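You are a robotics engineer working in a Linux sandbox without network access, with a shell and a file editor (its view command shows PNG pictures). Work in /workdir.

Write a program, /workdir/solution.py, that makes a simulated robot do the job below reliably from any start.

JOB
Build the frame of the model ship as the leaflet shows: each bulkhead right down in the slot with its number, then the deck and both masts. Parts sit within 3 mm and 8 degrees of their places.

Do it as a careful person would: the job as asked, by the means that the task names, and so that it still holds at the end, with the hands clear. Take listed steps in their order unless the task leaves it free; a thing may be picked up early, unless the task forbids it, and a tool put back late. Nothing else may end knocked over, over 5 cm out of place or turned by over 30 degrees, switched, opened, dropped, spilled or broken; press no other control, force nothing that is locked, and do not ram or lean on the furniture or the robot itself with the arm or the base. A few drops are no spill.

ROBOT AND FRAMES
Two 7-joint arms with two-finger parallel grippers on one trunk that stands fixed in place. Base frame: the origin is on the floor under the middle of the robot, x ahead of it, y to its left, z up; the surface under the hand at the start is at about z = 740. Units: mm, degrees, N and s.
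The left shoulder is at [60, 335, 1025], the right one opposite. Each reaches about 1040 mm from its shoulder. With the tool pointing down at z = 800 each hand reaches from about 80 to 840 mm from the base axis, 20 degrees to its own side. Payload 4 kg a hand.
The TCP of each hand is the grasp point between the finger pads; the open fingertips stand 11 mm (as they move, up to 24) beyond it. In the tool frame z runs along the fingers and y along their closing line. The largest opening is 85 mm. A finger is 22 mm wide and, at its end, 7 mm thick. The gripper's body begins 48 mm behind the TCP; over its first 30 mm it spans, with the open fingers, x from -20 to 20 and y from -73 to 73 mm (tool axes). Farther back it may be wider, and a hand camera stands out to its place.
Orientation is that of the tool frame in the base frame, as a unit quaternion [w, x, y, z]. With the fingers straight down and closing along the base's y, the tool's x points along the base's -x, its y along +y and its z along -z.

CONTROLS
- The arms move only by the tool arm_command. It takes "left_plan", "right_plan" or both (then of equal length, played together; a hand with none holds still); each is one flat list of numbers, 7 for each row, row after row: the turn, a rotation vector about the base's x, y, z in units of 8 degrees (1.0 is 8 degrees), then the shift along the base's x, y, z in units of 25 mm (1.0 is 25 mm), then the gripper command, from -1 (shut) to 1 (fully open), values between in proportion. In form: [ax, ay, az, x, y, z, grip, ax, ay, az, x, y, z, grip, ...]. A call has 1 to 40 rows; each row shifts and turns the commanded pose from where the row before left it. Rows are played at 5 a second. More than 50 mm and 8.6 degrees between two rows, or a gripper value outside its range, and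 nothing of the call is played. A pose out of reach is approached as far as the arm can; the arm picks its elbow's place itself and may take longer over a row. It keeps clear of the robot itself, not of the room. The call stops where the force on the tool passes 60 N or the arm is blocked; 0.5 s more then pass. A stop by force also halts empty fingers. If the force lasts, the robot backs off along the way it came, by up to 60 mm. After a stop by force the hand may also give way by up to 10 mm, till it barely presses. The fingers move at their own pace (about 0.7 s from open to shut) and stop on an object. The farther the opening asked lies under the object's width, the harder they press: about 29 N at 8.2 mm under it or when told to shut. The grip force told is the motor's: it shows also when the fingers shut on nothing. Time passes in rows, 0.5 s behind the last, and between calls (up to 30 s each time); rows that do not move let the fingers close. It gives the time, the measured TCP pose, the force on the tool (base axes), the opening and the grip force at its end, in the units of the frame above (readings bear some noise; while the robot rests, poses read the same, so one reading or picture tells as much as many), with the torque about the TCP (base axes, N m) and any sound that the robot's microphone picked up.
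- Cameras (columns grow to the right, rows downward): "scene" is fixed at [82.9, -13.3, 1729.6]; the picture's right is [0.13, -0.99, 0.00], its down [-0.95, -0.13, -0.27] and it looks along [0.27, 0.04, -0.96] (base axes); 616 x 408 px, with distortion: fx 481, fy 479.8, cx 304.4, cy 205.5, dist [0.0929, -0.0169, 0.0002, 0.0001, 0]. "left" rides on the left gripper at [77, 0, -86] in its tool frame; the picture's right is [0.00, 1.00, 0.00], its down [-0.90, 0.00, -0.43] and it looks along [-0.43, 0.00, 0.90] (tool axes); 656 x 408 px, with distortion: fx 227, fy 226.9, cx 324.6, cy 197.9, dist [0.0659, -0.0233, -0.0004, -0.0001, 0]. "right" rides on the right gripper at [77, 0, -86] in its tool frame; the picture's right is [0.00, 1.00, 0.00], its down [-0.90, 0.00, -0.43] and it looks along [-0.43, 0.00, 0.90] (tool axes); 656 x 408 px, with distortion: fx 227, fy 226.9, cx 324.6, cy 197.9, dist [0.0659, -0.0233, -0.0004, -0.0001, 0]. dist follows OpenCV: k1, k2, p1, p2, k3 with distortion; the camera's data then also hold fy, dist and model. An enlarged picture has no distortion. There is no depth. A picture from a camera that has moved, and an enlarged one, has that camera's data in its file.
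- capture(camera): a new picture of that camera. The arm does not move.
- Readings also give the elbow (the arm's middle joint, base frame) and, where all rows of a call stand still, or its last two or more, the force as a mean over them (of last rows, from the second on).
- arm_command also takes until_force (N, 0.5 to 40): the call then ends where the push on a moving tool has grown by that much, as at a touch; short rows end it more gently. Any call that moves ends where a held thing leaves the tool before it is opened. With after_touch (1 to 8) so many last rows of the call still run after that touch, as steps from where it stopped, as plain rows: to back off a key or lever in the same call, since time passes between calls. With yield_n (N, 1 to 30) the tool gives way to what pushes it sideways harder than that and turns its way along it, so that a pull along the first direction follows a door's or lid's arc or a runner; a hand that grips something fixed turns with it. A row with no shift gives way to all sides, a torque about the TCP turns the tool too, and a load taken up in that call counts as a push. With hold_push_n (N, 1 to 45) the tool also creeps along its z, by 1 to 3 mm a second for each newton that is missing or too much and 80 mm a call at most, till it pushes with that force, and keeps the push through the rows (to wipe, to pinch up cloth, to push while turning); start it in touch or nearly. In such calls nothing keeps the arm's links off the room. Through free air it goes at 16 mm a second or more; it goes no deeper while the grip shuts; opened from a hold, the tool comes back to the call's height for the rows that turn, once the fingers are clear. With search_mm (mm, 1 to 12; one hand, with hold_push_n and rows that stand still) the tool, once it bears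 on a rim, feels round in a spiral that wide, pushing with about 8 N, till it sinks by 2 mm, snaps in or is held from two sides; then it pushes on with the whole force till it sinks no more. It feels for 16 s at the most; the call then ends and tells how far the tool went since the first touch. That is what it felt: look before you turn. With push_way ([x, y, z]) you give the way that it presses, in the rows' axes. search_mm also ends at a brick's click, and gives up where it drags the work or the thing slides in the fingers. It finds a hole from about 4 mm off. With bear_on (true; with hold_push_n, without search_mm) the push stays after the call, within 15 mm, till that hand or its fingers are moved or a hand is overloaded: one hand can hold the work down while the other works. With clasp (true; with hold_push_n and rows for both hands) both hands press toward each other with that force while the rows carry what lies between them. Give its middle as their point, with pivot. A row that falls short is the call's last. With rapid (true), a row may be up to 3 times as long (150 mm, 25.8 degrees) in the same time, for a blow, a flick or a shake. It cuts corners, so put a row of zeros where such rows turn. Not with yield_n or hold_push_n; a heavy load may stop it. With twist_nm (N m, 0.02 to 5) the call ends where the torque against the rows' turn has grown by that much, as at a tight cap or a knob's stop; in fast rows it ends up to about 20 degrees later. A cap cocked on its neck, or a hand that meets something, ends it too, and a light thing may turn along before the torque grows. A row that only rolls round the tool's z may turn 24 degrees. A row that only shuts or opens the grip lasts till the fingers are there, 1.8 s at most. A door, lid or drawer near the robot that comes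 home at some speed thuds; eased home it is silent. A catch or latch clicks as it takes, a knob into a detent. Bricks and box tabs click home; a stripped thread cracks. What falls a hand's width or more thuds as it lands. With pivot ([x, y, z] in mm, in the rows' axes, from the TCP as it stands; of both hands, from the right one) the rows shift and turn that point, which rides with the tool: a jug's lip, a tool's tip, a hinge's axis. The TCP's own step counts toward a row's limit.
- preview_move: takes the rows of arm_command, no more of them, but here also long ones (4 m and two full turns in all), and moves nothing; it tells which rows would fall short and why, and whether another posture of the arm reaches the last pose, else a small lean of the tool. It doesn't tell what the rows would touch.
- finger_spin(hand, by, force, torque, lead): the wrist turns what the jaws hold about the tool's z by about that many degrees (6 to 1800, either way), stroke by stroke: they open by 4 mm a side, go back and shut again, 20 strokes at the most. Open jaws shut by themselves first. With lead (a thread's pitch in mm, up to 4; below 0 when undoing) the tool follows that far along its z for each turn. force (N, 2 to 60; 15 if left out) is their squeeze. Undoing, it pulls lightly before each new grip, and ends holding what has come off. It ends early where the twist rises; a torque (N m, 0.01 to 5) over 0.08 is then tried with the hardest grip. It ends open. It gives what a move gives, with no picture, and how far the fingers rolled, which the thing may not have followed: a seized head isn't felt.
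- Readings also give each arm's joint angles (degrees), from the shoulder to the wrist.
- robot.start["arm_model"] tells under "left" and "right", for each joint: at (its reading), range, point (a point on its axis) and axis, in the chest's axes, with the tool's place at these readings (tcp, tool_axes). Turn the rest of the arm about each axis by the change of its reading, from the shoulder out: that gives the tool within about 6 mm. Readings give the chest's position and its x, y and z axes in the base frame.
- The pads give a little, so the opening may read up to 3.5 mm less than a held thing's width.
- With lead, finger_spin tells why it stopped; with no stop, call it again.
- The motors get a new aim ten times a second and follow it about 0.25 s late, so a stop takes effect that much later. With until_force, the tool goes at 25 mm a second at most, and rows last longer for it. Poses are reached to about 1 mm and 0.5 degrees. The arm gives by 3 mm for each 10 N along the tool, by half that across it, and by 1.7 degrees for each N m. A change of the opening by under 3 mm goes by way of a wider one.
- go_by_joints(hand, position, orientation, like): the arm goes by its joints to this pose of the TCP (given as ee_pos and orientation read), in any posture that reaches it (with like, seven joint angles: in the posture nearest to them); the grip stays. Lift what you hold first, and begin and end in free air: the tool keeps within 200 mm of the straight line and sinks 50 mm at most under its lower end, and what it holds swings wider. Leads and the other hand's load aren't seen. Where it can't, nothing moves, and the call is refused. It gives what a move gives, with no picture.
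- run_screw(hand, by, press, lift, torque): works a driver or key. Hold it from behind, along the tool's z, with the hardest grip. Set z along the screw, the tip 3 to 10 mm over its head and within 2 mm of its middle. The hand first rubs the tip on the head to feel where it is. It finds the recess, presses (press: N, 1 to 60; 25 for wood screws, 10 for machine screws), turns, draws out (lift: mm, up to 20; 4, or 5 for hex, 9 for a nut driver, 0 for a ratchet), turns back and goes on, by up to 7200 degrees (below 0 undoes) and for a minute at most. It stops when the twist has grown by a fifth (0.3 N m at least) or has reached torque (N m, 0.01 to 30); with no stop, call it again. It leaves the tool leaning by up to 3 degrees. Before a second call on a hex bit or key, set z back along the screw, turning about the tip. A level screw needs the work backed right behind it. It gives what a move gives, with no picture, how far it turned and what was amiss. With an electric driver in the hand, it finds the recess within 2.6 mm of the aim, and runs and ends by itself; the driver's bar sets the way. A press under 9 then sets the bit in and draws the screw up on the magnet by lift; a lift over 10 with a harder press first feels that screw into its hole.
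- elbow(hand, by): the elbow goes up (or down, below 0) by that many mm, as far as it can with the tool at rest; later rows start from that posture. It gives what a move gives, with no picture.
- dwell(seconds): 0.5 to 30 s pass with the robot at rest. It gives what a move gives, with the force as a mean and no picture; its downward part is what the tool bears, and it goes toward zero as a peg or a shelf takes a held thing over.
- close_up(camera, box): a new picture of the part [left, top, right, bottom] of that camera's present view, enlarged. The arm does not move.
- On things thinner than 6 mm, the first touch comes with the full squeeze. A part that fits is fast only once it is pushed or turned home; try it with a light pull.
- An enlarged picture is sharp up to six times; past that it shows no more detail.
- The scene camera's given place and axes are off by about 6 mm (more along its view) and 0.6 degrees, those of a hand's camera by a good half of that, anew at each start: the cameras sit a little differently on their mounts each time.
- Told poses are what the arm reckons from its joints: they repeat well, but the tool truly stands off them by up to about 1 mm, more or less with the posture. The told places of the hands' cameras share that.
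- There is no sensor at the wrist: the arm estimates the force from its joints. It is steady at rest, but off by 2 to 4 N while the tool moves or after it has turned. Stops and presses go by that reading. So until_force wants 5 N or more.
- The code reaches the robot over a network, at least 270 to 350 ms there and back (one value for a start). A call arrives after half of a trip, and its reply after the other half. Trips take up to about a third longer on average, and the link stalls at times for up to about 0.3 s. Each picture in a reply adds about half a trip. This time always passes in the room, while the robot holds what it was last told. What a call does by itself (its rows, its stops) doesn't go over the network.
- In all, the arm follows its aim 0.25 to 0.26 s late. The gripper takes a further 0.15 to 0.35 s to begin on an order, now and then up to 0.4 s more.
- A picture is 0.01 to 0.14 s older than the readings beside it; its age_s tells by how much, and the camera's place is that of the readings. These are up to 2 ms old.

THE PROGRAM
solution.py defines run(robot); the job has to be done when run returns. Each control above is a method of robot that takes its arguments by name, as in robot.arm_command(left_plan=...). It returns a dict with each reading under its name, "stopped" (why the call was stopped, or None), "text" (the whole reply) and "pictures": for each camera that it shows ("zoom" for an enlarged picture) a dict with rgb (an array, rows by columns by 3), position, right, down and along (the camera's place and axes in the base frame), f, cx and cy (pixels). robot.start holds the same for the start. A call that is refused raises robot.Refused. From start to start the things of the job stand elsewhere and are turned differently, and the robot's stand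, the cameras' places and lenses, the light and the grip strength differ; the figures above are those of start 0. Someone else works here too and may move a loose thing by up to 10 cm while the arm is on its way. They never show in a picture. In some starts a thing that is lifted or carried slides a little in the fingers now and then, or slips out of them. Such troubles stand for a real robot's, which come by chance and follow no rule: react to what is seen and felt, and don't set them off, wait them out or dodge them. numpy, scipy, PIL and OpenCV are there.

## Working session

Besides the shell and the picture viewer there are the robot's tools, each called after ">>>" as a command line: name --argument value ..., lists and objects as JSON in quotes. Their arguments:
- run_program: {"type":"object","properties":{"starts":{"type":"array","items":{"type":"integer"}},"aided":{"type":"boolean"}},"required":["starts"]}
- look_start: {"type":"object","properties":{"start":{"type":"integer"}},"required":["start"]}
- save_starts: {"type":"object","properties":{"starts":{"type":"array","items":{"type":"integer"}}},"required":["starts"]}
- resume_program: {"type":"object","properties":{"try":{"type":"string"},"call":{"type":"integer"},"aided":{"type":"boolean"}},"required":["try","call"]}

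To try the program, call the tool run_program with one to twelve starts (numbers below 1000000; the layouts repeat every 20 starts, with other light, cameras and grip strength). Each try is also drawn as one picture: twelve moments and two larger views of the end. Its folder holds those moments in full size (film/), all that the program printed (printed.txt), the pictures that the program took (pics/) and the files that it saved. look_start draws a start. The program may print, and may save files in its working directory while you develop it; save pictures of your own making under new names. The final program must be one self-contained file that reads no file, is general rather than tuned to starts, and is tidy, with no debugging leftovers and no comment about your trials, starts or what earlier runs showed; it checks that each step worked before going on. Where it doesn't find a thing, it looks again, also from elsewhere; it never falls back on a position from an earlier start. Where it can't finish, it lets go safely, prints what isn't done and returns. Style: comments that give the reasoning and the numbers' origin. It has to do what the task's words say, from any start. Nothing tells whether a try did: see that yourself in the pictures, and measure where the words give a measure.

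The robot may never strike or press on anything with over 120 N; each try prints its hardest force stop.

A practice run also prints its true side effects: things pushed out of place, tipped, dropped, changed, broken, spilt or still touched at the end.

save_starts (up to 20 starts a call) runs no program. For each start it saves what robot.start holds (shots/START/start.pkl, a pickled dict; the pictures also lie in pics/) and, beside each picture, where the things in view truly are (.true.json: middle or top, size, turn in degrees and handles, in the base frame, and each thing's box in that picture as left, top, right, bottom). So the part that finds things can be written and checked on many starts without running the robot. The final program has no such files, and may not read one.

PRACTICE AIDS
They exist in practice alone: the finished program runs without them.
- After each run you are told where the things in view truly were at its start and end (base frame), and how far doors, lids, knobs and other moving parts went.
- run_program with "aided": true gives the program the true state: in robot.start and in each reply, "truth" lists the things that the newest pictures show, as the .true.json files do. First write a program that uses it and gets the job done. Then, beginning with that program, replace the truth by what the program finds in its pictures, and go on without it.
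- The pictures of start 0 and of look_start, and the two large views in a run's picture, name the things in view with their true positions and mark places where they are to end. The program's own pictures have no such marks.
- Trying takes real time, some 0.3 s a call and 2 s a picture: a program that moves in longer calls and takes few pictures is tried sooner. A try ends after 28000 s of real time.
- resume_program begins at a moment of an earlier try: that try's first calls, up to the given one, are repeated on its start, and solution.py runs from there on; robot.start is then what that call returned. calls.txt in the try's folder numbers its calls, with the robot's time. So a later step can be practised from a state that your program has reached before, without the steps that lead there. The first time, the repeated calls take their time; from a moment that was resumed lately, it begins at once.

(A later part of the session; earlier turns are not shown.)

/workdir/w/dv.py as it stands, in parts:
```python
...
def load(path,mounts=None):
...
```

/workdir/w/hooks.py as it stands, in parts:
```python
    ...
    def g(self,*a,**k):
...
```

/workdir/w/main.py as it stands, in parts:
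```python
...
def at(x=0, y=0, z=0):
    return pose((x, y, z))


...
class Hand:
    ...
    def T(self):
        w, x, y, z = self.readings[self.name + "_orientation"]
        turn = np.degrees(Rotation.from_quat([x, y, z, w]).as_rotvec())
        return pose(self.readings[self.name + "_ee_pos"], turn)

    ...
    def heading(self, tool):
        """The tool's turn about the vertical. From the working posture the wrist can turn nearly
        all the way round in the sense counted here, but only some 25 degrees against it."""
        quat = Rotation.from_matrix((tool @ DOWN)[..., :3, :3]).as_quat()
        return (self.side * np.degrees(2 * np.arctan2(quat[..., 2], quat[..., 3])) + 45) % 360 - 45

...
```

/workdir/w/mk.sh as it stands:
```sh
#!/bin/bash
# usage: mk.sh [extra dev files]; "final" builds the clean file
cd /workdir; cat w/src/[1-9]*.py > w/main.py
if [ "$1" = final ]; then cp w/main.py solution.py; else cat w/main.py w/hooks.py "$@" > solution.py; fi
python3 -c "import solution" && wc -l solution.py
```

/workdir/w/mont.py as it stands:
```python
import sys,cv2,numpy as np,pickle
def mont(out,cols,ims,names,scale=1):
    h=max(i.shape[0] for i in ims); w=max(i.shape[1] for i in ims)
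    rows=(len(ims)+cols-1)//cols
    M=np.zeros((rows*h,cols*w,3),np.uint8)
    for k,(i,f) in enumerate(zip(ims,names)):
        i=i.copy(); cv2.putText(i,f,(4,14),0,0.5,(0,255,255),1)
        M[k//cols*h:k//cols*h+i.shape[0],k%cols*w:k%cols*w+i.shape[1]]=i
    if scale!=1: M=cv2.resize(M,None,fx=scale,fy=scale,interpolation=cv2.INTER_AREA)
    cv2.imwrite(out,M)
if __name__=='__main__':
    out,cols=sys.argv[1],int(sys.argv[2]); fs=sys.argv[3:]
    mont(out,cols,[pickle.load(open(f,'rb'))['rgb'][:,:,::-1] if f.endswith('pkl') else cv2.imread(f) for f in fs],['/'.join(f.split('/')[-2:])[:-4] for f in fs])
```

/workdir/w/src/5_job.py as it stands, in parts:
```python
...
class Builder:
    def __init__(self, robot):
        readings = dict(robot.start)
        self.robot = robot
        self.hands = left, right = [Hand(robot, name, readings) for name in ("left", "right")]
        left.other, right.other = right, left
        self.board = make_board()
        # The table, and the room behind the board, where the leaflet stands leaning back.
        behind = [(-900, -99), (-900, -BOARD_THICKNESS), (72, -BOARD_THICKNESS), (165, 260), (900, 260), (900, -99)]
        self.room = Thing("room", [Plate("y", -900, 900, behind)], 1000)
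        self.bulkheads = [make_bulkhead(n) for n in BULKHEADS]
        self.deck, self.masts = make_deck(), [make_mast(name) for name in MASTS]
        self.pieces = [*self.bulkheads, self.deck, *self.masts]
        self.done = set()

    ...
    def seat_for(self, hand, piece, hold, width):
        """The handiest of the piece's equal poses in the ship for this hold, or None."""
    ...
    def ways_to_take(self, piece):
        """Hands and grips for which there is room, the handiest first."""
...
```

View /workdir/w/a.png

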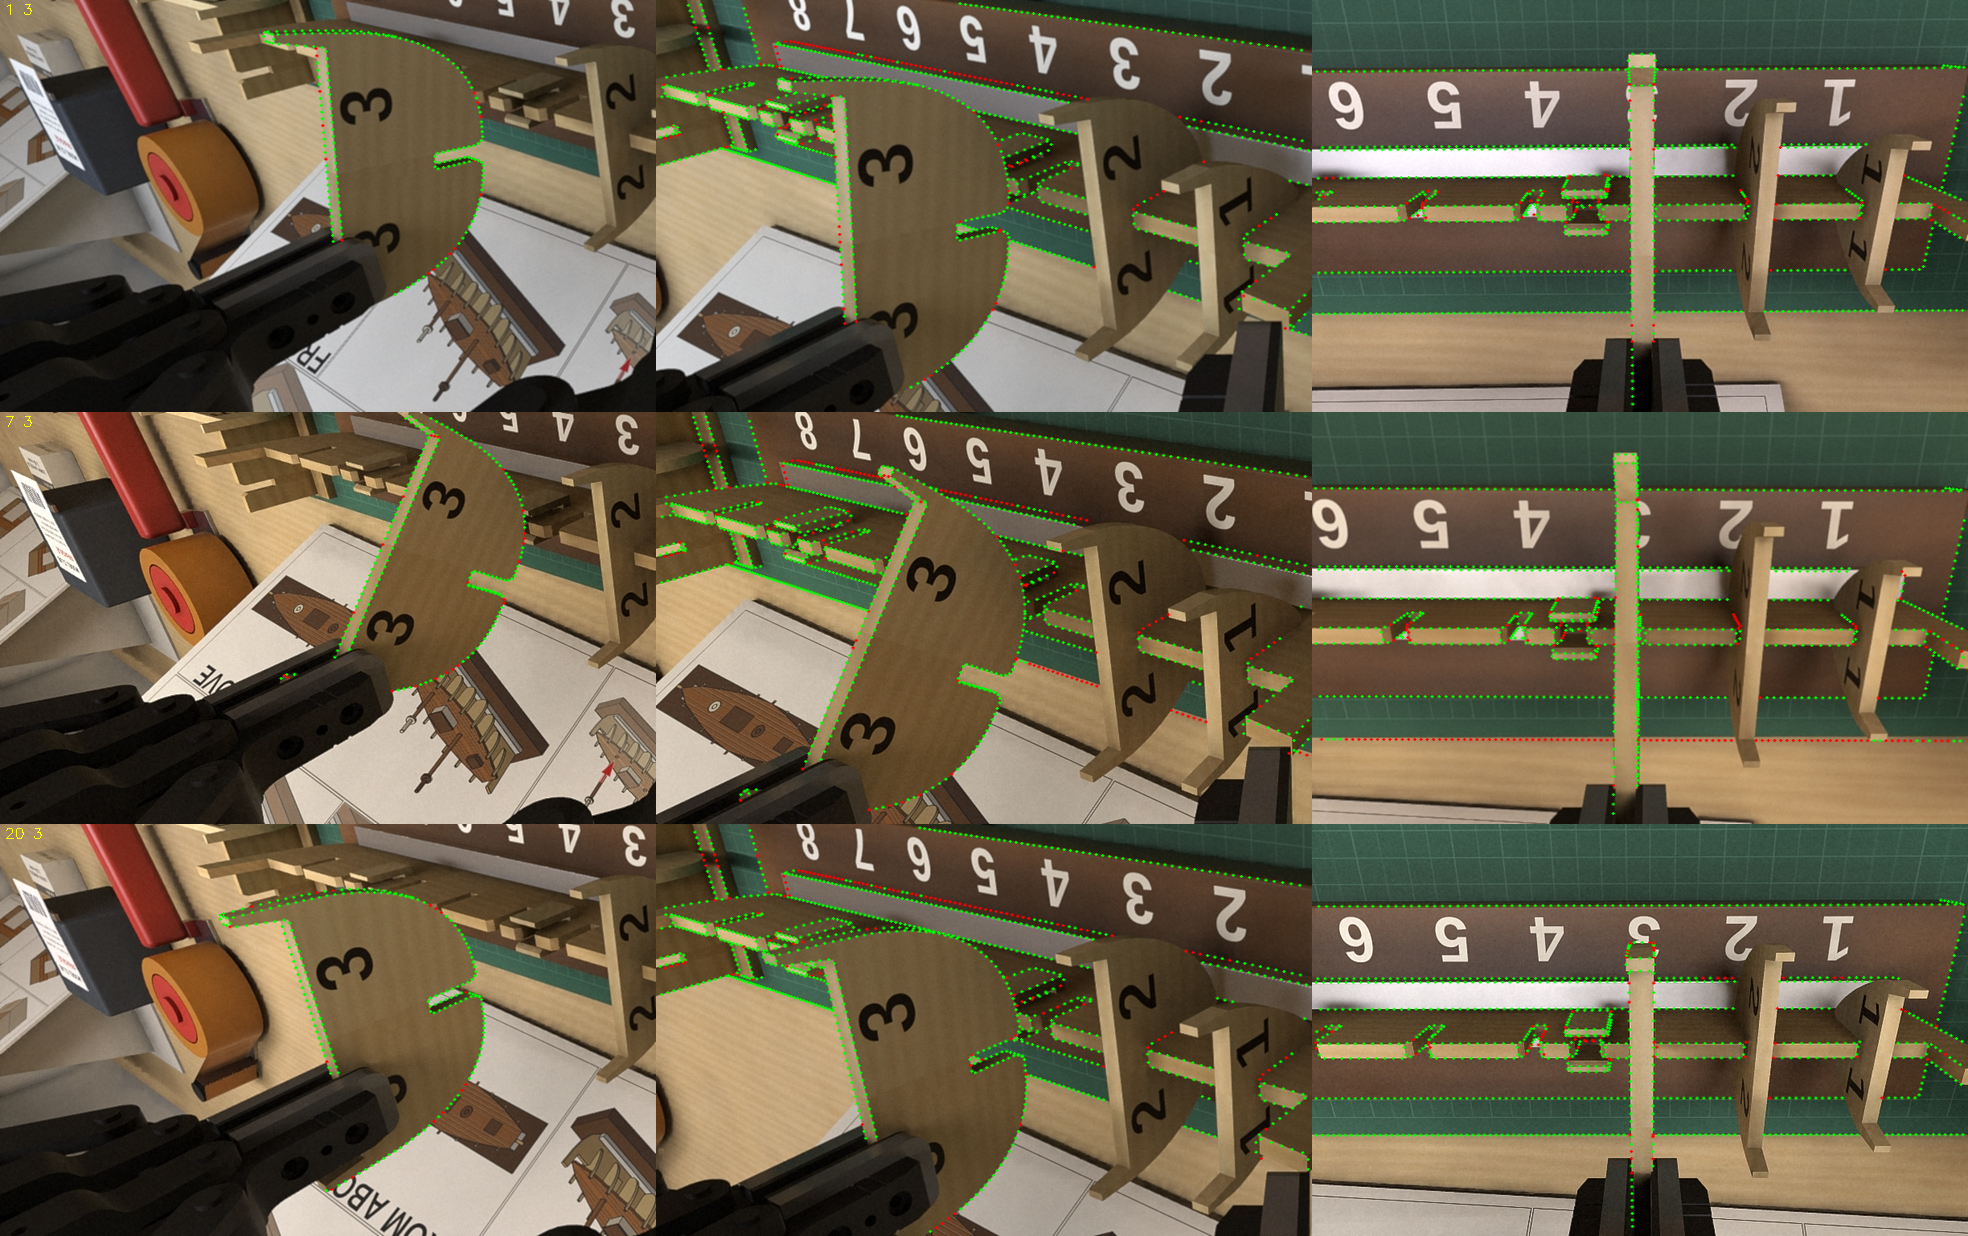

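```bash
cd /workdir && sed -i 's/(72, -BOARD_THICKNESS), (165, 260), (900, 260)/(72, -BOARD_THICKNESS), (206, 255), (900, 255)/' w/src/5_job.py && w/mk.sh && cat > w/t12.py <<'E'
from dv import *
class R: start=pickle.load(open('/workdir/shots/1/start.pkl','rb'))
b=Builder(R); b.board.T=at(493,0,751)
for p,k in zip(b.pieces,[1,7,4,2,6,0,3,5,0,1,0]): p.T=b.board.T@p.stands[k]
for p in b.pieces:
    t=time.time(); h,g=next(b.ways_to_take(p)); s=b.seat_for(h,p,inv(g.T),g.width)
    print(p.name,len(p.points),h.name,(inv(b.board.T)@p.T@g.T)[:3,3],h.heading(p.T@g.T).round(),(s@g.T)[:3,3],h.heading(s@g.T).round(),round(time.time()-t,2)); p.T=b.board.T@s
E
python3 w/t12.py
```

```text
1056 solution.py
bulkhead 1 316 left [-58.   285.    52.41] 90.0 [ 17.   133.    70.41] 0.0 0.07
bulkhead 2 364 right [  46.   -287.     52.41] 90.0 [19.   95.   70.41] 0.0 0.04
bulkhead 3 410 right [-110.   -287.     52.41] 90.0 [19.   57.   70.41] 0.0 0.04
bulkhead 4 428 left [ -6.   287.    52.41] 90.0 [19.   19.   70.41] 0.0 0.04
bulkhead 5 410 right [  -6.   -287.     52.41] 90.0 [ 19.   -19.    70.41] 0.0 0.04
bulkhead 6 378 left [-110.    287.     52.41] 90.0 [ 19.   -57.    70.41] 0.0 0.04
bulkhead 7 346 left [ 46.   287.    52.41] 90.0 [ 19.   -95.    70.41] 0.0 0.04
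bulkhead 8 308 right [ -58.   -285.     52.41] 90.0 [  17.   -133.     70.41] 0.0 0.04
deck 1138 right [-140.    -11.1    34.22] 0.0 [ -0.   -16.1  104.22] 0.0 0.06
short mast 976 right [-178.   -215.    114.47] 0.0 [ -0.   -76.   164.47] 0.0 0.06
tall mast 1184 left [-178.    215.    141.47] 0.0 [ -0.    38.   191.47] 0.0 0.04
```

>>> run_program --starts '[1,7]' --aided true

```text
start 1: the program ran to its end; ended at 392 s after 237 calls; force stops 0; side effects: sh deck is still touched; picture: runs/009_start1/film.png
truly, at the start (base frame, mm): bulkhead middle [435.0, 268.0, 796.0], turned 0.0 degrees; bulkhead middle [539.0, -268.0, 794.0], turned 0.0 degrees; bulkhead middle [383.0, -268.0, 793.0], turned 0.0 degrees; bulkhead middle [487.0, 268.0, 792.0], turned 0.0 degrees; bulkhead middle [487.0, -268.0, 793.0], turned 0.0 degrees; bulkhead middle [383.0, 268.0, 793.0], turned 0.0 degrees; bulkhead middle [539.0, 268.0, 794.0], turned 0.0 degrees; bulkhead middle [435.0, -268.0, 796.0], turned 0.0 degrees; deck middle [353.0, -1.0, 768.0], turned -90.0 degrees; tall mast middle [315.0, 215.0, 819.0], turned -90.0 degrees; short mast middle [315.0, -215.0, 805.0], turned -90.0 degrees; keel middle [493.0, 0.0, 798.0], turned -90.0 degrees; ship project board middle [425.0, 0.0, 770.0], turned -90.0 degrees; ship leaflet middle [711.0, -77.0, 873.0], turned -89.0 degrees; red tape gun middle [669.0, -556.0, 769.0], turned 10.0 degrees
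truly, at the end (base frame, mm): bulkhead middle [492.0, 133.0, 814.0], turned -90.0 degrees; bulkhead middle [492.0, 95.0, 812.0], turned 90.0 degrees; bulkhead middle [492.0, 57.0, 811.0], turned 90.0 degrees; bulkhead middle [492.0, 19.0, 810.0], turned -90.0 degrees; bulkhead middle [492.0, -19.0, 811.0], turned 90.0 degrees; bulkhead middle [492.0, -57.0, 811.0], turned -90.0 degrees; bulkhead middle [492.0, -95.0, 812.0], turned -90.0 degrees; bulkhead middle [492.0, -133.0, 814.0], turned 90.0 degrees; deck middle [492.0, -7.0, 909.0], turned -89.0 degrees; tall mast middle [314.0, 215.0, 819.0], turned -90.0 degrees; short mast middle [314.0, -215.0, 805.0], turned -90.0 degrees; keel middle [492.0, 0.0, 798.0], turned -90.0 degrees; ship project board middle [424.0, 0.0, 770.0], turned -90.0 degrees; ship leaflet middle [711.0, -77.0, 873.0], turned -89.0 degrees
deck: the left hand did not get to where it was sent
Stopped: the left hand did not get to where it was sent
Not done: deck, short mast, tall mast

start 7: the program ran to its end; ended at 496 s after 301 calls; force stops 0; side effects: none; picture: runs/009_start7/film.png
truly, at the start (base frame, mm): bulkhead middle [385.0, 368.0, 796.0], turned 0.0 degrees; bulkhead middle [489.0, -168.0, 794.0], turned 0.0 degrees; bulkhead middle [333.0, -168.0, 793.0], turned 0.0 degrees; bulkhead middle [437.0, 368.0, 792.0], turned 0.0 degrees; bulkhead middle [437.0, -168.0, 793.0], turned 0.0 degrees; bulkhead middle [333.0, 368.0, 793.0], turned 0.0 degrees; bulkhead middle [489.0, 368.0, 794.0], turned 0.0 degrees; bulkhead middle [385.0, -168.0, 796.0], turned 0.0 degrees; deck middle [303.0, 99.0, 768.0], turned -90.0 degrees; tall mast middle [265.0, 315.0, 819.0], turned -90.0 degrees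; short mast middle [265.0, -115.0, 805.0], turned -90.0 degrees; keel middle [443.0, 100.0, 798.0], turned -90.0 degrees; ship project board middle [375.0, 100.0, 770.0], turned -90.0 degrees; ship leaflet middle [650.0, 4.0, 873.0], turned -94.0 degrees
truly, at the end (base frame, mm): bulkhead middle [442.0, 233.0, 814.0], turned -90.0 degrees; bulkhead middle [442.0, 195.0, 812.0], turned 90.0 degrees; bulkhead middle [442.0, 157.0, 811.0], turned 90.0 degrees; bulkhead middle [442.0, 119.0, 810.0], turned -90.0 degrees; bulkhead middle [442.0, 81.0, 811.0], turned 90.0 degrees; bulkhead middle [442.0, 43.0, 811.0], turned -90.0 degrees; bulkhead middle [442.0, 5.0, 812.0], turned -90.0 degrees; bulkhead middle [442.0, -33.0, 814.0], turned 90.0 degrees; deck middle [443.0, 93.0, 838.0], turned -90.0 degrees; tall mast middle [442.0, 138.0, 869.0], turned -90.0 degrees; short mast middle [442.0, 24.0, 855.0], turned -116.0 degrees; ship leaflet middle [650.0, 4.0, 873.0], turned -94.0 degrees; keel middle [442.0, 100.0, 798.0], turned -90.0 degrees; ship project board middle [374.0, 100.0, 770.0], turned -90.0 degrees; red tape gun middle [619.0, -456.0, 769.0], turned 10.0 degrees
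The ship's frame is built.
```

```bash
cd /workdir; grep -A32 "install bulkhead 3" runs/009_start7/log.txt | cut -c1-260; echo; grep -A30 "install deck" runs/009_start1/log.txt | cut -c1-400; tail -1 runs/009_start7/log.txt
```

```text
139.3 == install bulkhead 3
139.3 == inspect bulkhead 3
141.4   mv r [-195.1 -287.   142.3] hd 89 z [   0    0 -100] ok [-0.2 -0.2 -0. ] 0.3 F [3.0, -1.7, -0.2] w 49.9 [ -9   9 -51 134  12  40  39]  
144.0   mv r [-110.1 -287.   118.2] hd 89 z [   0    0 -100] ok [ 0.1  0.2 -0.7] 0.2 F [1.6, -1.8, -1.6] w 49.9 [ -7  23 -44 126  24  40  36]  
144.0 LOC bulkhead 3 [35, 36] OK agr [0.89, 0.88] brd 0.92 off [-110.1 -324.9  -17.4    0.1    0.3   90. ] misfit 343.5 B [442.9 100.3 750.1   0. ] TRUE d=[-0.1  0.3 -0.3] tilt 0 yaw 0.0
144.0 == take bulkhead 3
146.0   mv r [-109.9 -286.8  103. ] hd 89 z [   0    0 -100] ok [-0.7  0.4  0.2] 0.5 F [4.3, -1.7, 0.2] w 14.9 [ -5  25 -42 126  27  39  34]  
146.0 == close_on right grip [ -19.     0.    -7.6 -180.     0.     0. ] 5 0.0
149.1   mv r [-110.1 -286.9   53. ] hd 89 z [   0    0 -100] ok [-0.4 -0.1 -1. ] 0.5 F [-2.7, 1.5, 1.8] w 14.9 [  3  31 -33 130  36  29  26] UF 
150.6   mv r [-110.2 -286.9   52.7] hd 90 z [  -1    0 -100] ok [-0.  -0.2 -0.4] 0.3 F [-1.3, 0.5, 0.6] w 4.8 [  2  31 -33 130  36  28  26]  
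152.2   mv r [-110.3 -287.    97.6] hd 90 z [   0    0 -100] ok [-0.9 -0.4 -0.1] 0.2 F [-1.8, 0.2, -0.4] w 4.8 [ -4  25 -41 127  27  37  34]  
152.2 == set_in right
156.3   mv r [ 18.9  57.  165.4] hd 0 z [   0    0 -100] ok [ 0.2  0.2 -0. ] 0.1 F [-4.6, 1.7, 0.7] w 4.8 [ 32  60 -55  51  45  86 108]  
158.6   mv l [-20. 207. 150.] hd 0 z [  0 -50 -87] ok [ 0.2 -0.9  0.1] 0.1 F [0.8, 0.4, 0.8] w 10.1 [-65  53 -78 112  27  53 159]  
158.6 LOC bulkhead 3 [37, 38] OK agr [0.86, 0.81] brd 0.84 off [ 1.1  0.2 94.7 -0.7 -0.   0.1] misfit 94.7 B [442.4 100.4 750.2  -0. ] TRUE d=[-0.3  0.3 -1.1] tilt 0 yaw 90.0
162.0   mv r [ 18.5  56.9 115.7] hd 0 z [   0    1 -100] ok [ 0.4  0.2 -0.2] 0.1 F [-3.8, 0.2, 0.7] w 4.8 [ 31  63 -55  56  48  80 105]  
162.0 LOC bulkhead 3 [39, 40] OK agr [0.8, 0.82] brd 0.81 off [ 0.1  0.3 44.8  0.1 -0.1  0.1] misfit 44.8 B [442.4 100.4 750.4  -0. ] TRUE d=[-0.3 -0.3 -0.8] tilt 1 yaw 90.0
166.9   mv r [18.9 56.7 65.5] hd 0 z [   0    1 -100] SHORT [-0.2 -0.2  4.8] 0.2 F [0.0, -0.3, 1.7] w 4.8 [ 30  65 -54  60  49  74 104] UF 
166.9 LOC bulkhead 3 [41, 42] OK agr [0.75, 0.82] brd 0.88 off [-0.  -0.3 -0.2 -0.2  0.1  0.1] misfit 0.4 B [442.3 100.4 750.4  -0. ] TRUE d=[-0.6  0.  -0.7] tilt 1 yaw 90.0
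169.8   mv r [18.8 56.4 70.1] hd 0 z [   0    1 -100] ok [0.  0.1 0. ] 0.0 F [0.0, 0.3, 1.2] w 14.9 [ 30  65 -54  60  49  74 104]  
171.3   mv r [ 18.6  55.8 120.1] hd 0 z [   0    1 -100] ok [ 0.3  0.5 -0.2] 0.1 F [-1.1, 0.5, -0.7] w 14.9 [ 31  62 -54  56  47  80 106]  
171.3 LOC bulkhead 3 [43, 44] OK agr [0.78, 0.81] brd 0.9 off [-0.1  0.1 -0.1  0.2 -0.   0.1] misfit 0.2 B [442.4 100.4 750.5  -0. ] TRUE d=[ 0.5  0.5 -0.6] tilt 0 yaw 90.0
175.0   mv l [-20. 290. 220.] hd 44 z [   0    0 -100] ok [ 0.2 -1.2  0.7] 0.3 F [-0.5, -0.6, -1.8] w 10.1 [-55  24 -62 105  24  65 119]  
178.5   mv r [ -20. -290.  220.] hd 45 z [   0    0 -100] ok [0.9 1.4 0. ] 0.3 F [1.0, 0.3, -2.2] w 14.9 [-22  28 -62 101  27  67  86]  
178.5 == install bulkhead 4
178.5 == inspect bulkhead 4
180.6   mv l [-91.1 287.1 142.3] hd 89 z [   0    0 -100] ok [0.2 0.1 0. ] 0.2 F [-1.7, 1.0, -3.2] w 49.9 [-50  18 -48 125  20  44  80]  
182.6   mv l [ -6.1 287.  118.2] hd 89 z [   0    0 -100] ok [ 0.1 -0.7 -0.6] 0.3 F [-2.1, 0.4, -3.7] w 49.9 [-38  30 -41 113  27  47  72]  
182.6 LOC bulkhead 4 [45, 46] OK agr [0.91, 0.86] brd 0.93 off [ -6.1 248.9 -17.5  -0.   -0.1  90. ] misfit 249.6 B [442.3 100.5 750.2  -0. ] TRUE d=[-0.7  0.4  0.3] tilt 0 yaw 0.0
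182.6 == take bulkhead 4
184.6   mv l [ -6.1 286.9 102.9] hd 89 z [   0    0 -100] ok [ 0.4 -0.6 -0.5] 0.2 F [-3.2, 0.9, -1.6] w 14.9 [-37  32 -40 114  29  45  71]  
184.6 == close_on left grip [ 19.    0.   -7.6   0.  180.    0. ] 5 0.0
187.5   mv l [ -6.  286.9  52.9] hd 89 z [   0    0 -100] ok [-0.3  0.1 -0.6] 0.2 F [0.8, -0.5, -0.6] w 14.9 [-33  37 -34 117  34  36  66] UF 

371.9 == install deck
371.9 == inspect deck
374.1   mv r [-140.3  -96.3  124.1] hd 0 z [   0    0 -100] ok [-0.7 -0.1 -0.1] 0.1 F [0.4, -1.0, -1.3] w 50.0 [  2  33 -53 114  34  51 107]  
375.9   mv r [-140.2  -11.2   99.2] hd 0 z [   0    0 -100] ok [0.2 0.2 0.1] 0.3 F [0.8, -0.9, 2.0] w 50.0 [ 17  41 -48 104  37  53  98]  
375.9 LOC deck [95, 96] OK agr [0.92, 0.94] brd 0.87 off [-140.1    4.9  -69.7   -0.1   -0.3   -0. ] misfit 156.6 B [491.1   0.4 750.1  -0. ] TRUE d=[-1.  -0.1 -0.3] tilt 0 yaw -90.0
375.9 == take deck
378.4   mv r [-140.5  -11.1   84.5] hd 0 z [   0    0 -100] ok [-0.3 -0.4 -0.4] 0.3 F [-0.4, 0.2, -0.1] w 64.0 [ 18  42 -46 106  39  50  97]  
378.4 == close_on right grip [ -0.  -16.1  26.2   0.  180.    0. ] 49.7 0
381.3   mv r [-140.2  -11.2   34.5] hd 0 z [   0    0 -100] ok [-0.1 -0.6  0.2] 0.2 F [-0.3, -1.1, 0.0] w 64.0 [ 21  46 -42 108  44  44  93] UF 
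383.3   mv r [-140.3  -11.4   34.6] hd 0 z [   1    0 -100] ok [ 0.1 -0.3 -0.3] 0.1 F [1.0, -0.3, 0.6] w 49.6 [ 21  46 -42 108  44  44  92]  
384.9   mv r [-140.4  -11.5   79.5] hd 0 z [   1    0 -100] ok [-0.2  0.3 -0.3] 0.1 F [0.9, -1.4, 0.6] w 49.6 [ 18  42 -46 106  40  50  96]  
384.9 == set_in right
387.5   mv r [ -0.2 -16.2 177.2] hd 0 z [   0    0 -100] ok [ 0.6 -0.1 -0.5] 0.2 F [-0.5, -1.5, -0.5] w 49.6 [ 11  45 -50  77  34  74 119]  
389.8   mv l [-20.  143.6 150. ] hd 0 z [  0 -50 -87] SHORT [ 2.1  7.7 -1.3] 0.7 F [-0.1, 14.6, -0.6] w 14.0 [-37  48 -67 107  23  42 146]  
389.8   EXC in set_in Setback('the left hand did not get to where it was sent')
389.8 == put_down right 
392.1   mv l [-20. 290. 220.] hd 44 z [   0    0 -100] SHORT [-3.3 -7.9  1.9] 0.8 F [-2.5, -2.4, 1.8] w 10.0 [-28  26 -49  98  20  65 109]  
392.1   EXC in put_down Setback('the left hand did not get to where it was sent')
392.1   EXC in install Setback('the left hand did not get to where it was sent')
392.1 END cpu 20 views 96
495.6 END cpu 25 views 126
```

View /workdir/runs/009_start7/film.png

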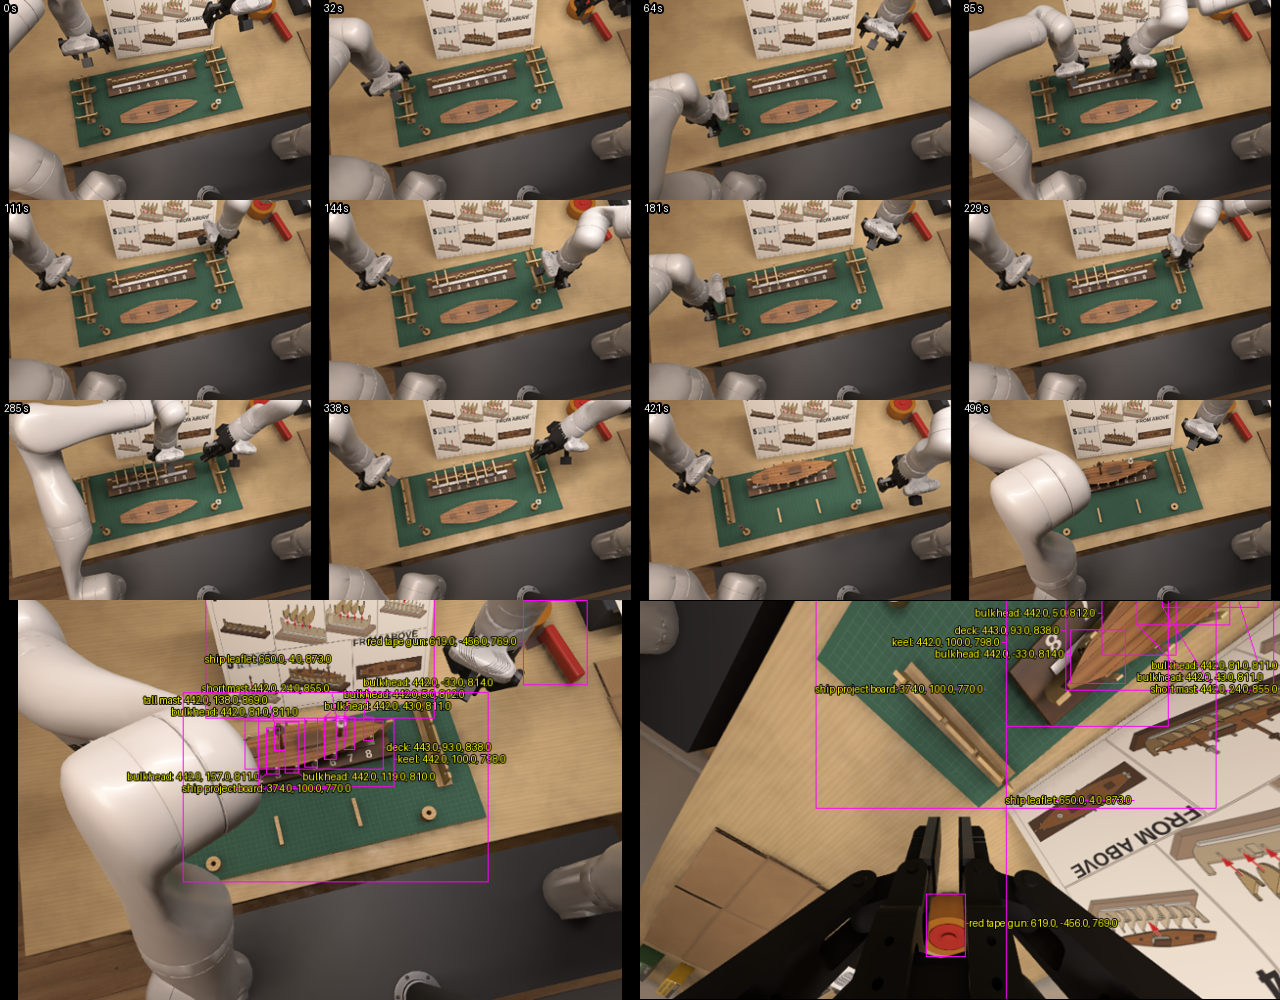

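```bash
cd /workdir; cat w/mk.sh; cat w/src/1_geom.py w/src/2_kit.py
```

```text
#!/bin/bash
# usage: mk.sh [extra dev files]; "final" builds the clean file
cd /workdir; cat w/src/[1-9]*.py > w/main.py
if [ "$1" = final ]; then cp w/main.py solution.py; else cat w/main.py w/hooks.py "$@" > solution.py; fi
python3 -c "import solution" && wc -l solution.py
"""Builds the frame of the model ship: bulkheads 1 to 8, the deck, then both masts.

Every piece of the kit is described as a few flat plates. A piece is found by matching the edges
of its plates to the edges in the hand cameras' pictures. One hand carries a piece while the other
watches from the side; both cameras see piece and keel together, so their own errors cancel and a
piece that has slid in the fingers is still set in square. Units: mm, degrees, N.
"""
import copy
import functools
import itertools

import cv2
import numpy as np
from numpy.linalg import inv, norm
from scipy.optimize import linear_sum_assignment
from scipy.spatial.transform import Rotation


# ---------------------------------------------------------------------------------------------
# Poses and shapes
# ---------------------------------------------------------------------------------------------

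def pose(shift=(0, 0, 0), turn=(0, 0, 0)):
    """4x4 pose from a shift and a rotation vector; either may be an array of many."""
    shift, turn = np.broadcast_arrays(np.array(shift, float), np.array(turn, float))
    T = np.zeros(shift.shape[:-1] + (4, 4))
    rotation = Rotation.from_rotvec(np.radians(turn).reshape(-1, 3))
    T[..., :3, :3] = rotation.as_matrix().reshape(shift.shape + (3,))
    T[..., :3, 3] = shift
    T[..., 3, 3] = 1
    return T


def at(x=0, y=0, z=0):
    return pose((x, y, z))


def turned(x=0, y=0, z=0):
    return pose(turn=(x, y, z))


DOWN = turned(y=180)  # fingers down, closing along y, the camera on the robot's side


def turn_of(T):
    return np.degrees(Rotation.from_matrix(T[..., :3, :3]).as_rotvec())


def apply(T, points):
    return np.asarray(points, float) @ T[:3, :3].T + T[:3, 3]


def cross2(a, b):
    return a[..., 0] * b[..., 1] - a[..., 1] * b[..., 0]


class Plate:
    """An outline (and holes) in two axes, drawn out from lo to hi along the third axis."""

    def __init__(self, axis, lo, hi, *rings):
        self.axis = "xyz".index(axis)
        self.plane = [i for i in range(3) if i != self.axis]
        self.rings = []
        for i, ring in enumerate(rings):
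            # The outline runs anticlockwise and holes clockwise: the wood is always to the left.
            ring = np.array(ring, float)
            anticlockwise = cross2(ring, np.roll(ring, -1, 0)).sum() > 0
            self.rings.append(ring if anticlockwise == (i == 0) else ring[::-1])
        self.corners = np.vstack(self.rings)
        self.sides = np.vstack([np.roll(ring, -1, 0) - ring for ring in self.rings])
        self.lo = self.lift(self.corners.min(0), lo)
        self.hi = self.lift(self.corners.max(0), hi)

    def lift(self, point, height):
        return np.insert(np.array(point, float), self.axis, height)

    def edges(self):
        """Each edge as its two ends and the normals of the two faces that meet in it."""
        lo, hi = self.lo[self.axis], self.hi[self.axis]
        cap = self.lift((0, 0), 1)
        for ring in self.rings:
            ends = np.roll(ring, -1, 0)
            walls = [self.lift((d[1], -d[0]), 0) / norm(d) for d in ends - ring]
            for i, (a, b) in enumerate(zip(ring, ends)):
                yield self.lift(a, lo), self.lift(b, lo), walls[i], -cap
                yield self.lift(a, hi), self.lift(b, hi), walls[i], cap
                yield self.lift(a, lo), self.lift(a, hi), walls[i], walls[i - 1]

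    def covers(self, flat):
        """Even-odd test: which points of the plate's plane lie on it."""
        to = flat[:, None] - self.corners
        straddles = (to[..., 1] < 0) != (to[..., 1] < self.sides[:, 1])
        beside = (cross2(self.sides, to) > 0) == (self.sides[:, 1] > 0)
        return (straddles & beside).sum(1) % 2 == 1

    def contains(self, points):
        inside = ((points > self.lo) & (points < self.hi)).all(1)
        if inside.any():
            inside[inside] = self.covers(points[inside][:, self.plane])
        return inside

    def hit(self, eye, rays):
        """At what multiple of each ray from the eye the plate is entered (inf for a miss)."""
        a, b = (self.lo - eye) / rays, (self.hi - eye) / rays
        enter, leave = np.minimum(a, b).max(1), np.maximum(a, b).min(1)
        result = np.full(len(rays), np.inf)
        near = np.flatnonzero((enter < leave) & (enter > 0))
        if len(near):
            enter, span, way = enter[near], (leave - enter)[near], rays[near][:, self.plane]
            start = eye[self.plane] + enter[:, None] * way
            to = self.corners - start[:, None]
            slant = cross2(way[:, None], self.sides) + 1e-12
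            far, along = cross2(to, self.sides) / slant, cross2(to, way[:, None]) / slant
            far[(far < 0) | (far > span[:, None]) | (along < 0) | (along > 1)] = np.inf
            result[near] = enter + np.where(self.covers(start), 0, far.min(1))
        return result


def box(x0, x1, y0, y1, z0, z1):
    return Plate("z", z0, z1, [(x0, y0), (x1, y0), (x1, y1), (x0, y1)])


def circle(radius, x=0, y=0):
    angles = np.radians(np.arange(0, 360, 22.5))
    return np.c_[x + radius * np.cos(angles), y + radius * np.sin(angles)]


def mirrored(half):
    return list(half) + [(-a, b) for a, b in reversed(half)]


class Thing:
    """Plates with a pose in the base frame, and points spaced along all their edges."""

    def __init__(self, name, plates, spacing=2.0):
        self.name, self.plates, self.T = name, plates, None
        rows = []
        for a, b, face1, face2 in itertools.chain(*(plate.edges() for plate in plates)):
            length = norm(b - a)
            count = max(1, round(length / spacing))
            steps = (np.arange(count)[:, None] + 0.5) / count
            shared = np.r_[(b - a) / length, face1, face2, length / count]
            rows.append(np.c_[a + steps * (b - a), np.tile(shared, (count, 1))])
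        rows = np.vstack(rows)
        self.points, self.tangents, self.face1, self.face2 = np.split(rows[:, :12], 4, axis=1)
        self.lengths = rows[:, 12]
        self.middle = (self.points.min(0) + self.points.max(0)) / 2
        self.radius = norm(self.points - self.middle, axis=1).max()
        # Faces that meet at under 35 degrees are shaded too much alike to show their edge.
        self.sharp = (self.face1 * self.face2).sum(1) < np.cos(np.radians(35))

    @property
    def centre(self):
        return apply(self.T, self.middle)

    @property
    def cloud(self):
        return apply(self.T, self.points)

    def overlaps(self, other):
        for a, b in ((self, other), (other, self)):
            points = apply(inv(a.T) @ b.T, b.points)
            if any(plate.contains(points).any() for plate in a.plates):
                return True
        return False

    def showing(self, eye, pick=slice(None)):
        """Weight of each edge point seen from eye (own frame): contour 1, crease 0.5, else 0."""
        front1, front2 = (eye @ face[pick].T > (face[pick] * self.points[pick]).sum(1)
                          for face in (self.face1, self.face2))
        return (front1 ^ front2) + np.float32(0.5) * (front1 & front2 & self.sharp[pick])


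def first_hit(things, eye, rays):
    nearest = np.full(len(rays), np.inf)
    for thing in things:
        own_eye, own_rays = apply(inv(thing.T), eye), rays @ thing.T[:3, :3] + 1e-9
        for plate in thing.plates:
            nearest = np.minimum(nearest, plate.hit(own_eye, own_rays))
    return nearest


# ---------------------------------------------------------------------------------------------
# The kit and the gripper. The figures are the pieces' own measured dimensions. Keel axes: origin
# on the mat under the middle of the stand, x away from the printed numbers, y to the stern, z up.
# ---------------------------------------------------------------------------------------------

# Number: width, depth below the top edge, exponent of the hull line (a superellipse).
BULKHEADS = {1: (52, 41, 1.48), 2: (72, 45, 1.11), 3: (86, 48, 0.83), 4: (96, 49, 0.69),
             5: (90, 48, 0.77), 6: (78, 47, 0.95), 7: (62, 45, 1.24), 8: (44, 42, 1.60)}
SLOTS = {n: 171 - 38 * n for n in BULKHEADS}
# Length and the socket's y: the leaflet puts the tall mast aft and the short one forward.
MASTS = {"short mast": (108, -76), "tall mast": (135, 38)}
DECK_LEVEL, SOCKET_FLOOR = 78, 50
RACKS_Y, RACK_SLOTS_X, RACK_LEVEL = (268, -268), (-110, -58, -6, 46), 60
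HOLDERS = ((-178, 215), (-178, -215))
BATTENS_X, BATTEN_LEVEL = -140, 8
BOARD_THICKNESS = 11


def notch(middle, half, top, floor):
    """A slot with a chamfered mouth, as outline points from left to right."""
    side = [(half + 1.7, top), (half, top - 2.6), (half, floor)]
    return [(middle - d, z) for d, z in side] + [(middle + d, z) for d, z in side[::-1]]


def make_board():
    """The board with all that is fixed to it: keel, stand, racks, mast holders, deck battens."""
    keel = [(160.5, 26.6), (-160, 26.6), (-168.2, 37.6), (-173.8, 50.6), (-178, 68.6), (-181, 94.3),
            (-168.8, 94.3), (-165, 68)]
    cuts = [(y, 2.7, 68, 48) for y in SLOTS.values()]
    cuts += [(y, 4.4, 68, SOCKET_FLOOR) for _, y in MASTS.values()]
    for cut in sorted(cuts):
        keel += notch(*cut)
    keel += [(152, 68), (152, 91.3), (166, 91.3)]
    cheek = [(4.4, 46), (7.6, 46), (7.6, 68), (5.6, 68), (4.4, 65.4)]
    # Fixtures are sunk into the board, which hides their lowest edges: shadows falsify those.
    plates = [box(-207.7, 71.7, -329.6, 329.6, -BOARD_THICKNESS, 0), Plate("x", -2.6, 2.6, keel),
              box(-41.4, 41.4, -181.6, 181.6, -8, 19.1), box(-13.3, 13.3, -150.4, 160.4, 19.1, 25.5)]
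    plates += [Plate("y", y - 7, y + 7, [(s * x, z) for x, z in cheek])
               for _, y in MASTS.values() for s in (1, -1)]
    spine = [(62, 50.5), (62, 6), (-126, 6), (-126, 50.5)]
    for x in RACK_SLOTS_X:
        spine += notch(x, 2.8, 50.5, 30)
    for y in RACKS_Y:
        plates += [box(-128, 64, y - 16, y + 16, -8, 6), Plate("y", y - 2.5, y + 2.5, spine)]
    plates += [Plate("z", -8, 22.5, circle(14.2, *place), circle(5.4, *place)) for place in HOLDERS]
    plates += [box(BATTENS_X - 30, BATTENS_X + 30, y - 4, y + 4, -8, BATTEN_LEVEL) for y in (-82, 82)]
    return Thing("board", plates, 3)


def tip_length(opening):
    """How far the fingertips stand beyond the TCP: they swing on links 57.5 mm long."""
    return np.sqrt(57.5 ** 2 - (opening / 2 - 5.7) ** 2) - 33


@functools.lru_cache(None)
def gripper_shape(opening, margin):
    y, tip = opening / 2, tip_length(opening)
    # Half width, outer face, rear end and front end of the pad, its back, knuckle and links.
    finger = [(11, y + 7.5, tip - 38, tip), (7.5, y + 14, tip - 38, tip - 6), (19.5, y + 14, -60, tip - 38),
              (13.5, y + 31.5, -60, tip - 43), (13.5, y / 2 + 50, -60, tip - 65)]
    boxes = [(-x, x, *sorted((s * y, s * outer)), rear, front)
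             for x, outer, rear, front in finger for s in (1, -1)]
    palm, wrist, camera = (-20, 20, -73, 73, -110, -48), (-45, 45, -45, 45, -350, -78), (45, 108, -24, 24, -135, -72)
    return Thing("hand", [box(x0 - margin, x1 + margin, y0 - margin, y1 + margin, z0, z1)
                          for x0, x1, y0, y1, z0, z1 in boxes + [palm, wrist, camera]], 3)


def gripper(tool, opening, margin=0):
    shape = copy.copy(gripper_shape(round(opening), margin))
    shape.T = tool
    return shape


class Grip:
    """A way to hold a piece: the tool's pose in the piece's axes and the width between the pads.
    The fingers come and go opened by gap more. Among possible grips a low rank is preferred."""

    def __init__(self, fingertips, width, gap, rank):
        self.T = fingertips @ at(z=-tip_length(width))
        self.width, self.gap, self.rank = width, gap, rank


class Piece(Thing):
    """place: its pose in the ship; stands: where the kit keeps such pieces (both in keel axes);
    entry: how far above its place it first meets the ship; turns: those that leave it the same."""

    def __init__(self, name, plates, place, stands, entry, turns, grips):
        super().__init__(name, plates)
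        self.place, self.stands, self.entry, self.grips = place, np.array(stands), entry, grips
        self.twins = np.array([turned(z=angle) for angle in turns])


def make_bulkhead(n):
    """Origin in the middle of the top edge; a horn stands up at either end of that edge."""
    width, depth, power = BULKHEADS[n]
    half, angles = width / 2, np.linspace(0, np.pi / 2, 10)
    horn = [(half - 4, 0), (half - 2.3, 12), (half, 12)]
    hull = list(zip(4.4 + (half - 4.4) * np.cos(angles) ** power, -depth * np.sin(angles) ** power))
    slot = [(2.7, 2.6 - depth), (2.7, -30)]
    # Held beside the keel rather than over it, nearly the whole pad lies on the wood.
    beside = 19 if width > 60 else 17
    grips = []
    for side, flip in itertools.product((0, 180), (0, 180)):
        grips.append(Grip(turned(z=side) @ at(beside, 0, -32) @ DOWN @ turned(z=flip), 5, 10, flip / 6))
    stands = [pose((x, y, RACK_LEVEL), (0, 0, 90)) for y in RACKS_Y for x in RACK_SLOTS_X]
    return Piece(f"bulkhead {n}", [Plate("y", -2.55, 2.55, mirrored(horn + hull + slot))],
                 at(0, SLOTS[n], DECK_LEVEL), stands, depth - 10, (0, 180), grips)


def make_deck():
    """Origin on the underside. It is held by the ends of its cabin."""
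    side = [(15.7, 150.2)] + [(BULKHEADS[n][0] / 2 - 5.6, y) for n, y in SLOTS.items()] + [(2.6, -163)]
    holes = [circle(4.7, 0, y) for _, y in MASTS.values()]
    cabin, hatch = box(-14.8, 14.8, -41, 8.7, 3, 17.7), box(-10, 10, 88, 112, 3, 8.7)
    grips = [Grip(at(0, -16.1, 5) @ DOWN @ turned(z=flip), 49.7, 14, 0) for flip in (0, 180)]
    return Piece("deck", [Plate("z", 0, 3, mirrored(side), *holes), cabin, hatch], at(z=DECK_LEVEL),
                 [at(BATTENS_X, 5, BATTEN_LEVEL)], 16, (0,), grips)


def make_mast(name):
    """Origin at the foot. It is held by the pin above its collar."""
    length, y = MASTS[name]
    collar = Plate("z", length - 24.2, length - 21.8, circle(10.1))
    turns = range(0, 360, 5)
    grips = [Grip(turned(z=turn) @ at(z=length - 18) @ DOWN, 7.7, 14, 0) for turn in turns]
    return Piece(name, [Plate("z", 0.8, length, circle(3.85)), collar], at(0, y, SOCKET_FLOOR),
                 [at(*place) for place in HOLDERS], 31, turns, grips)
```

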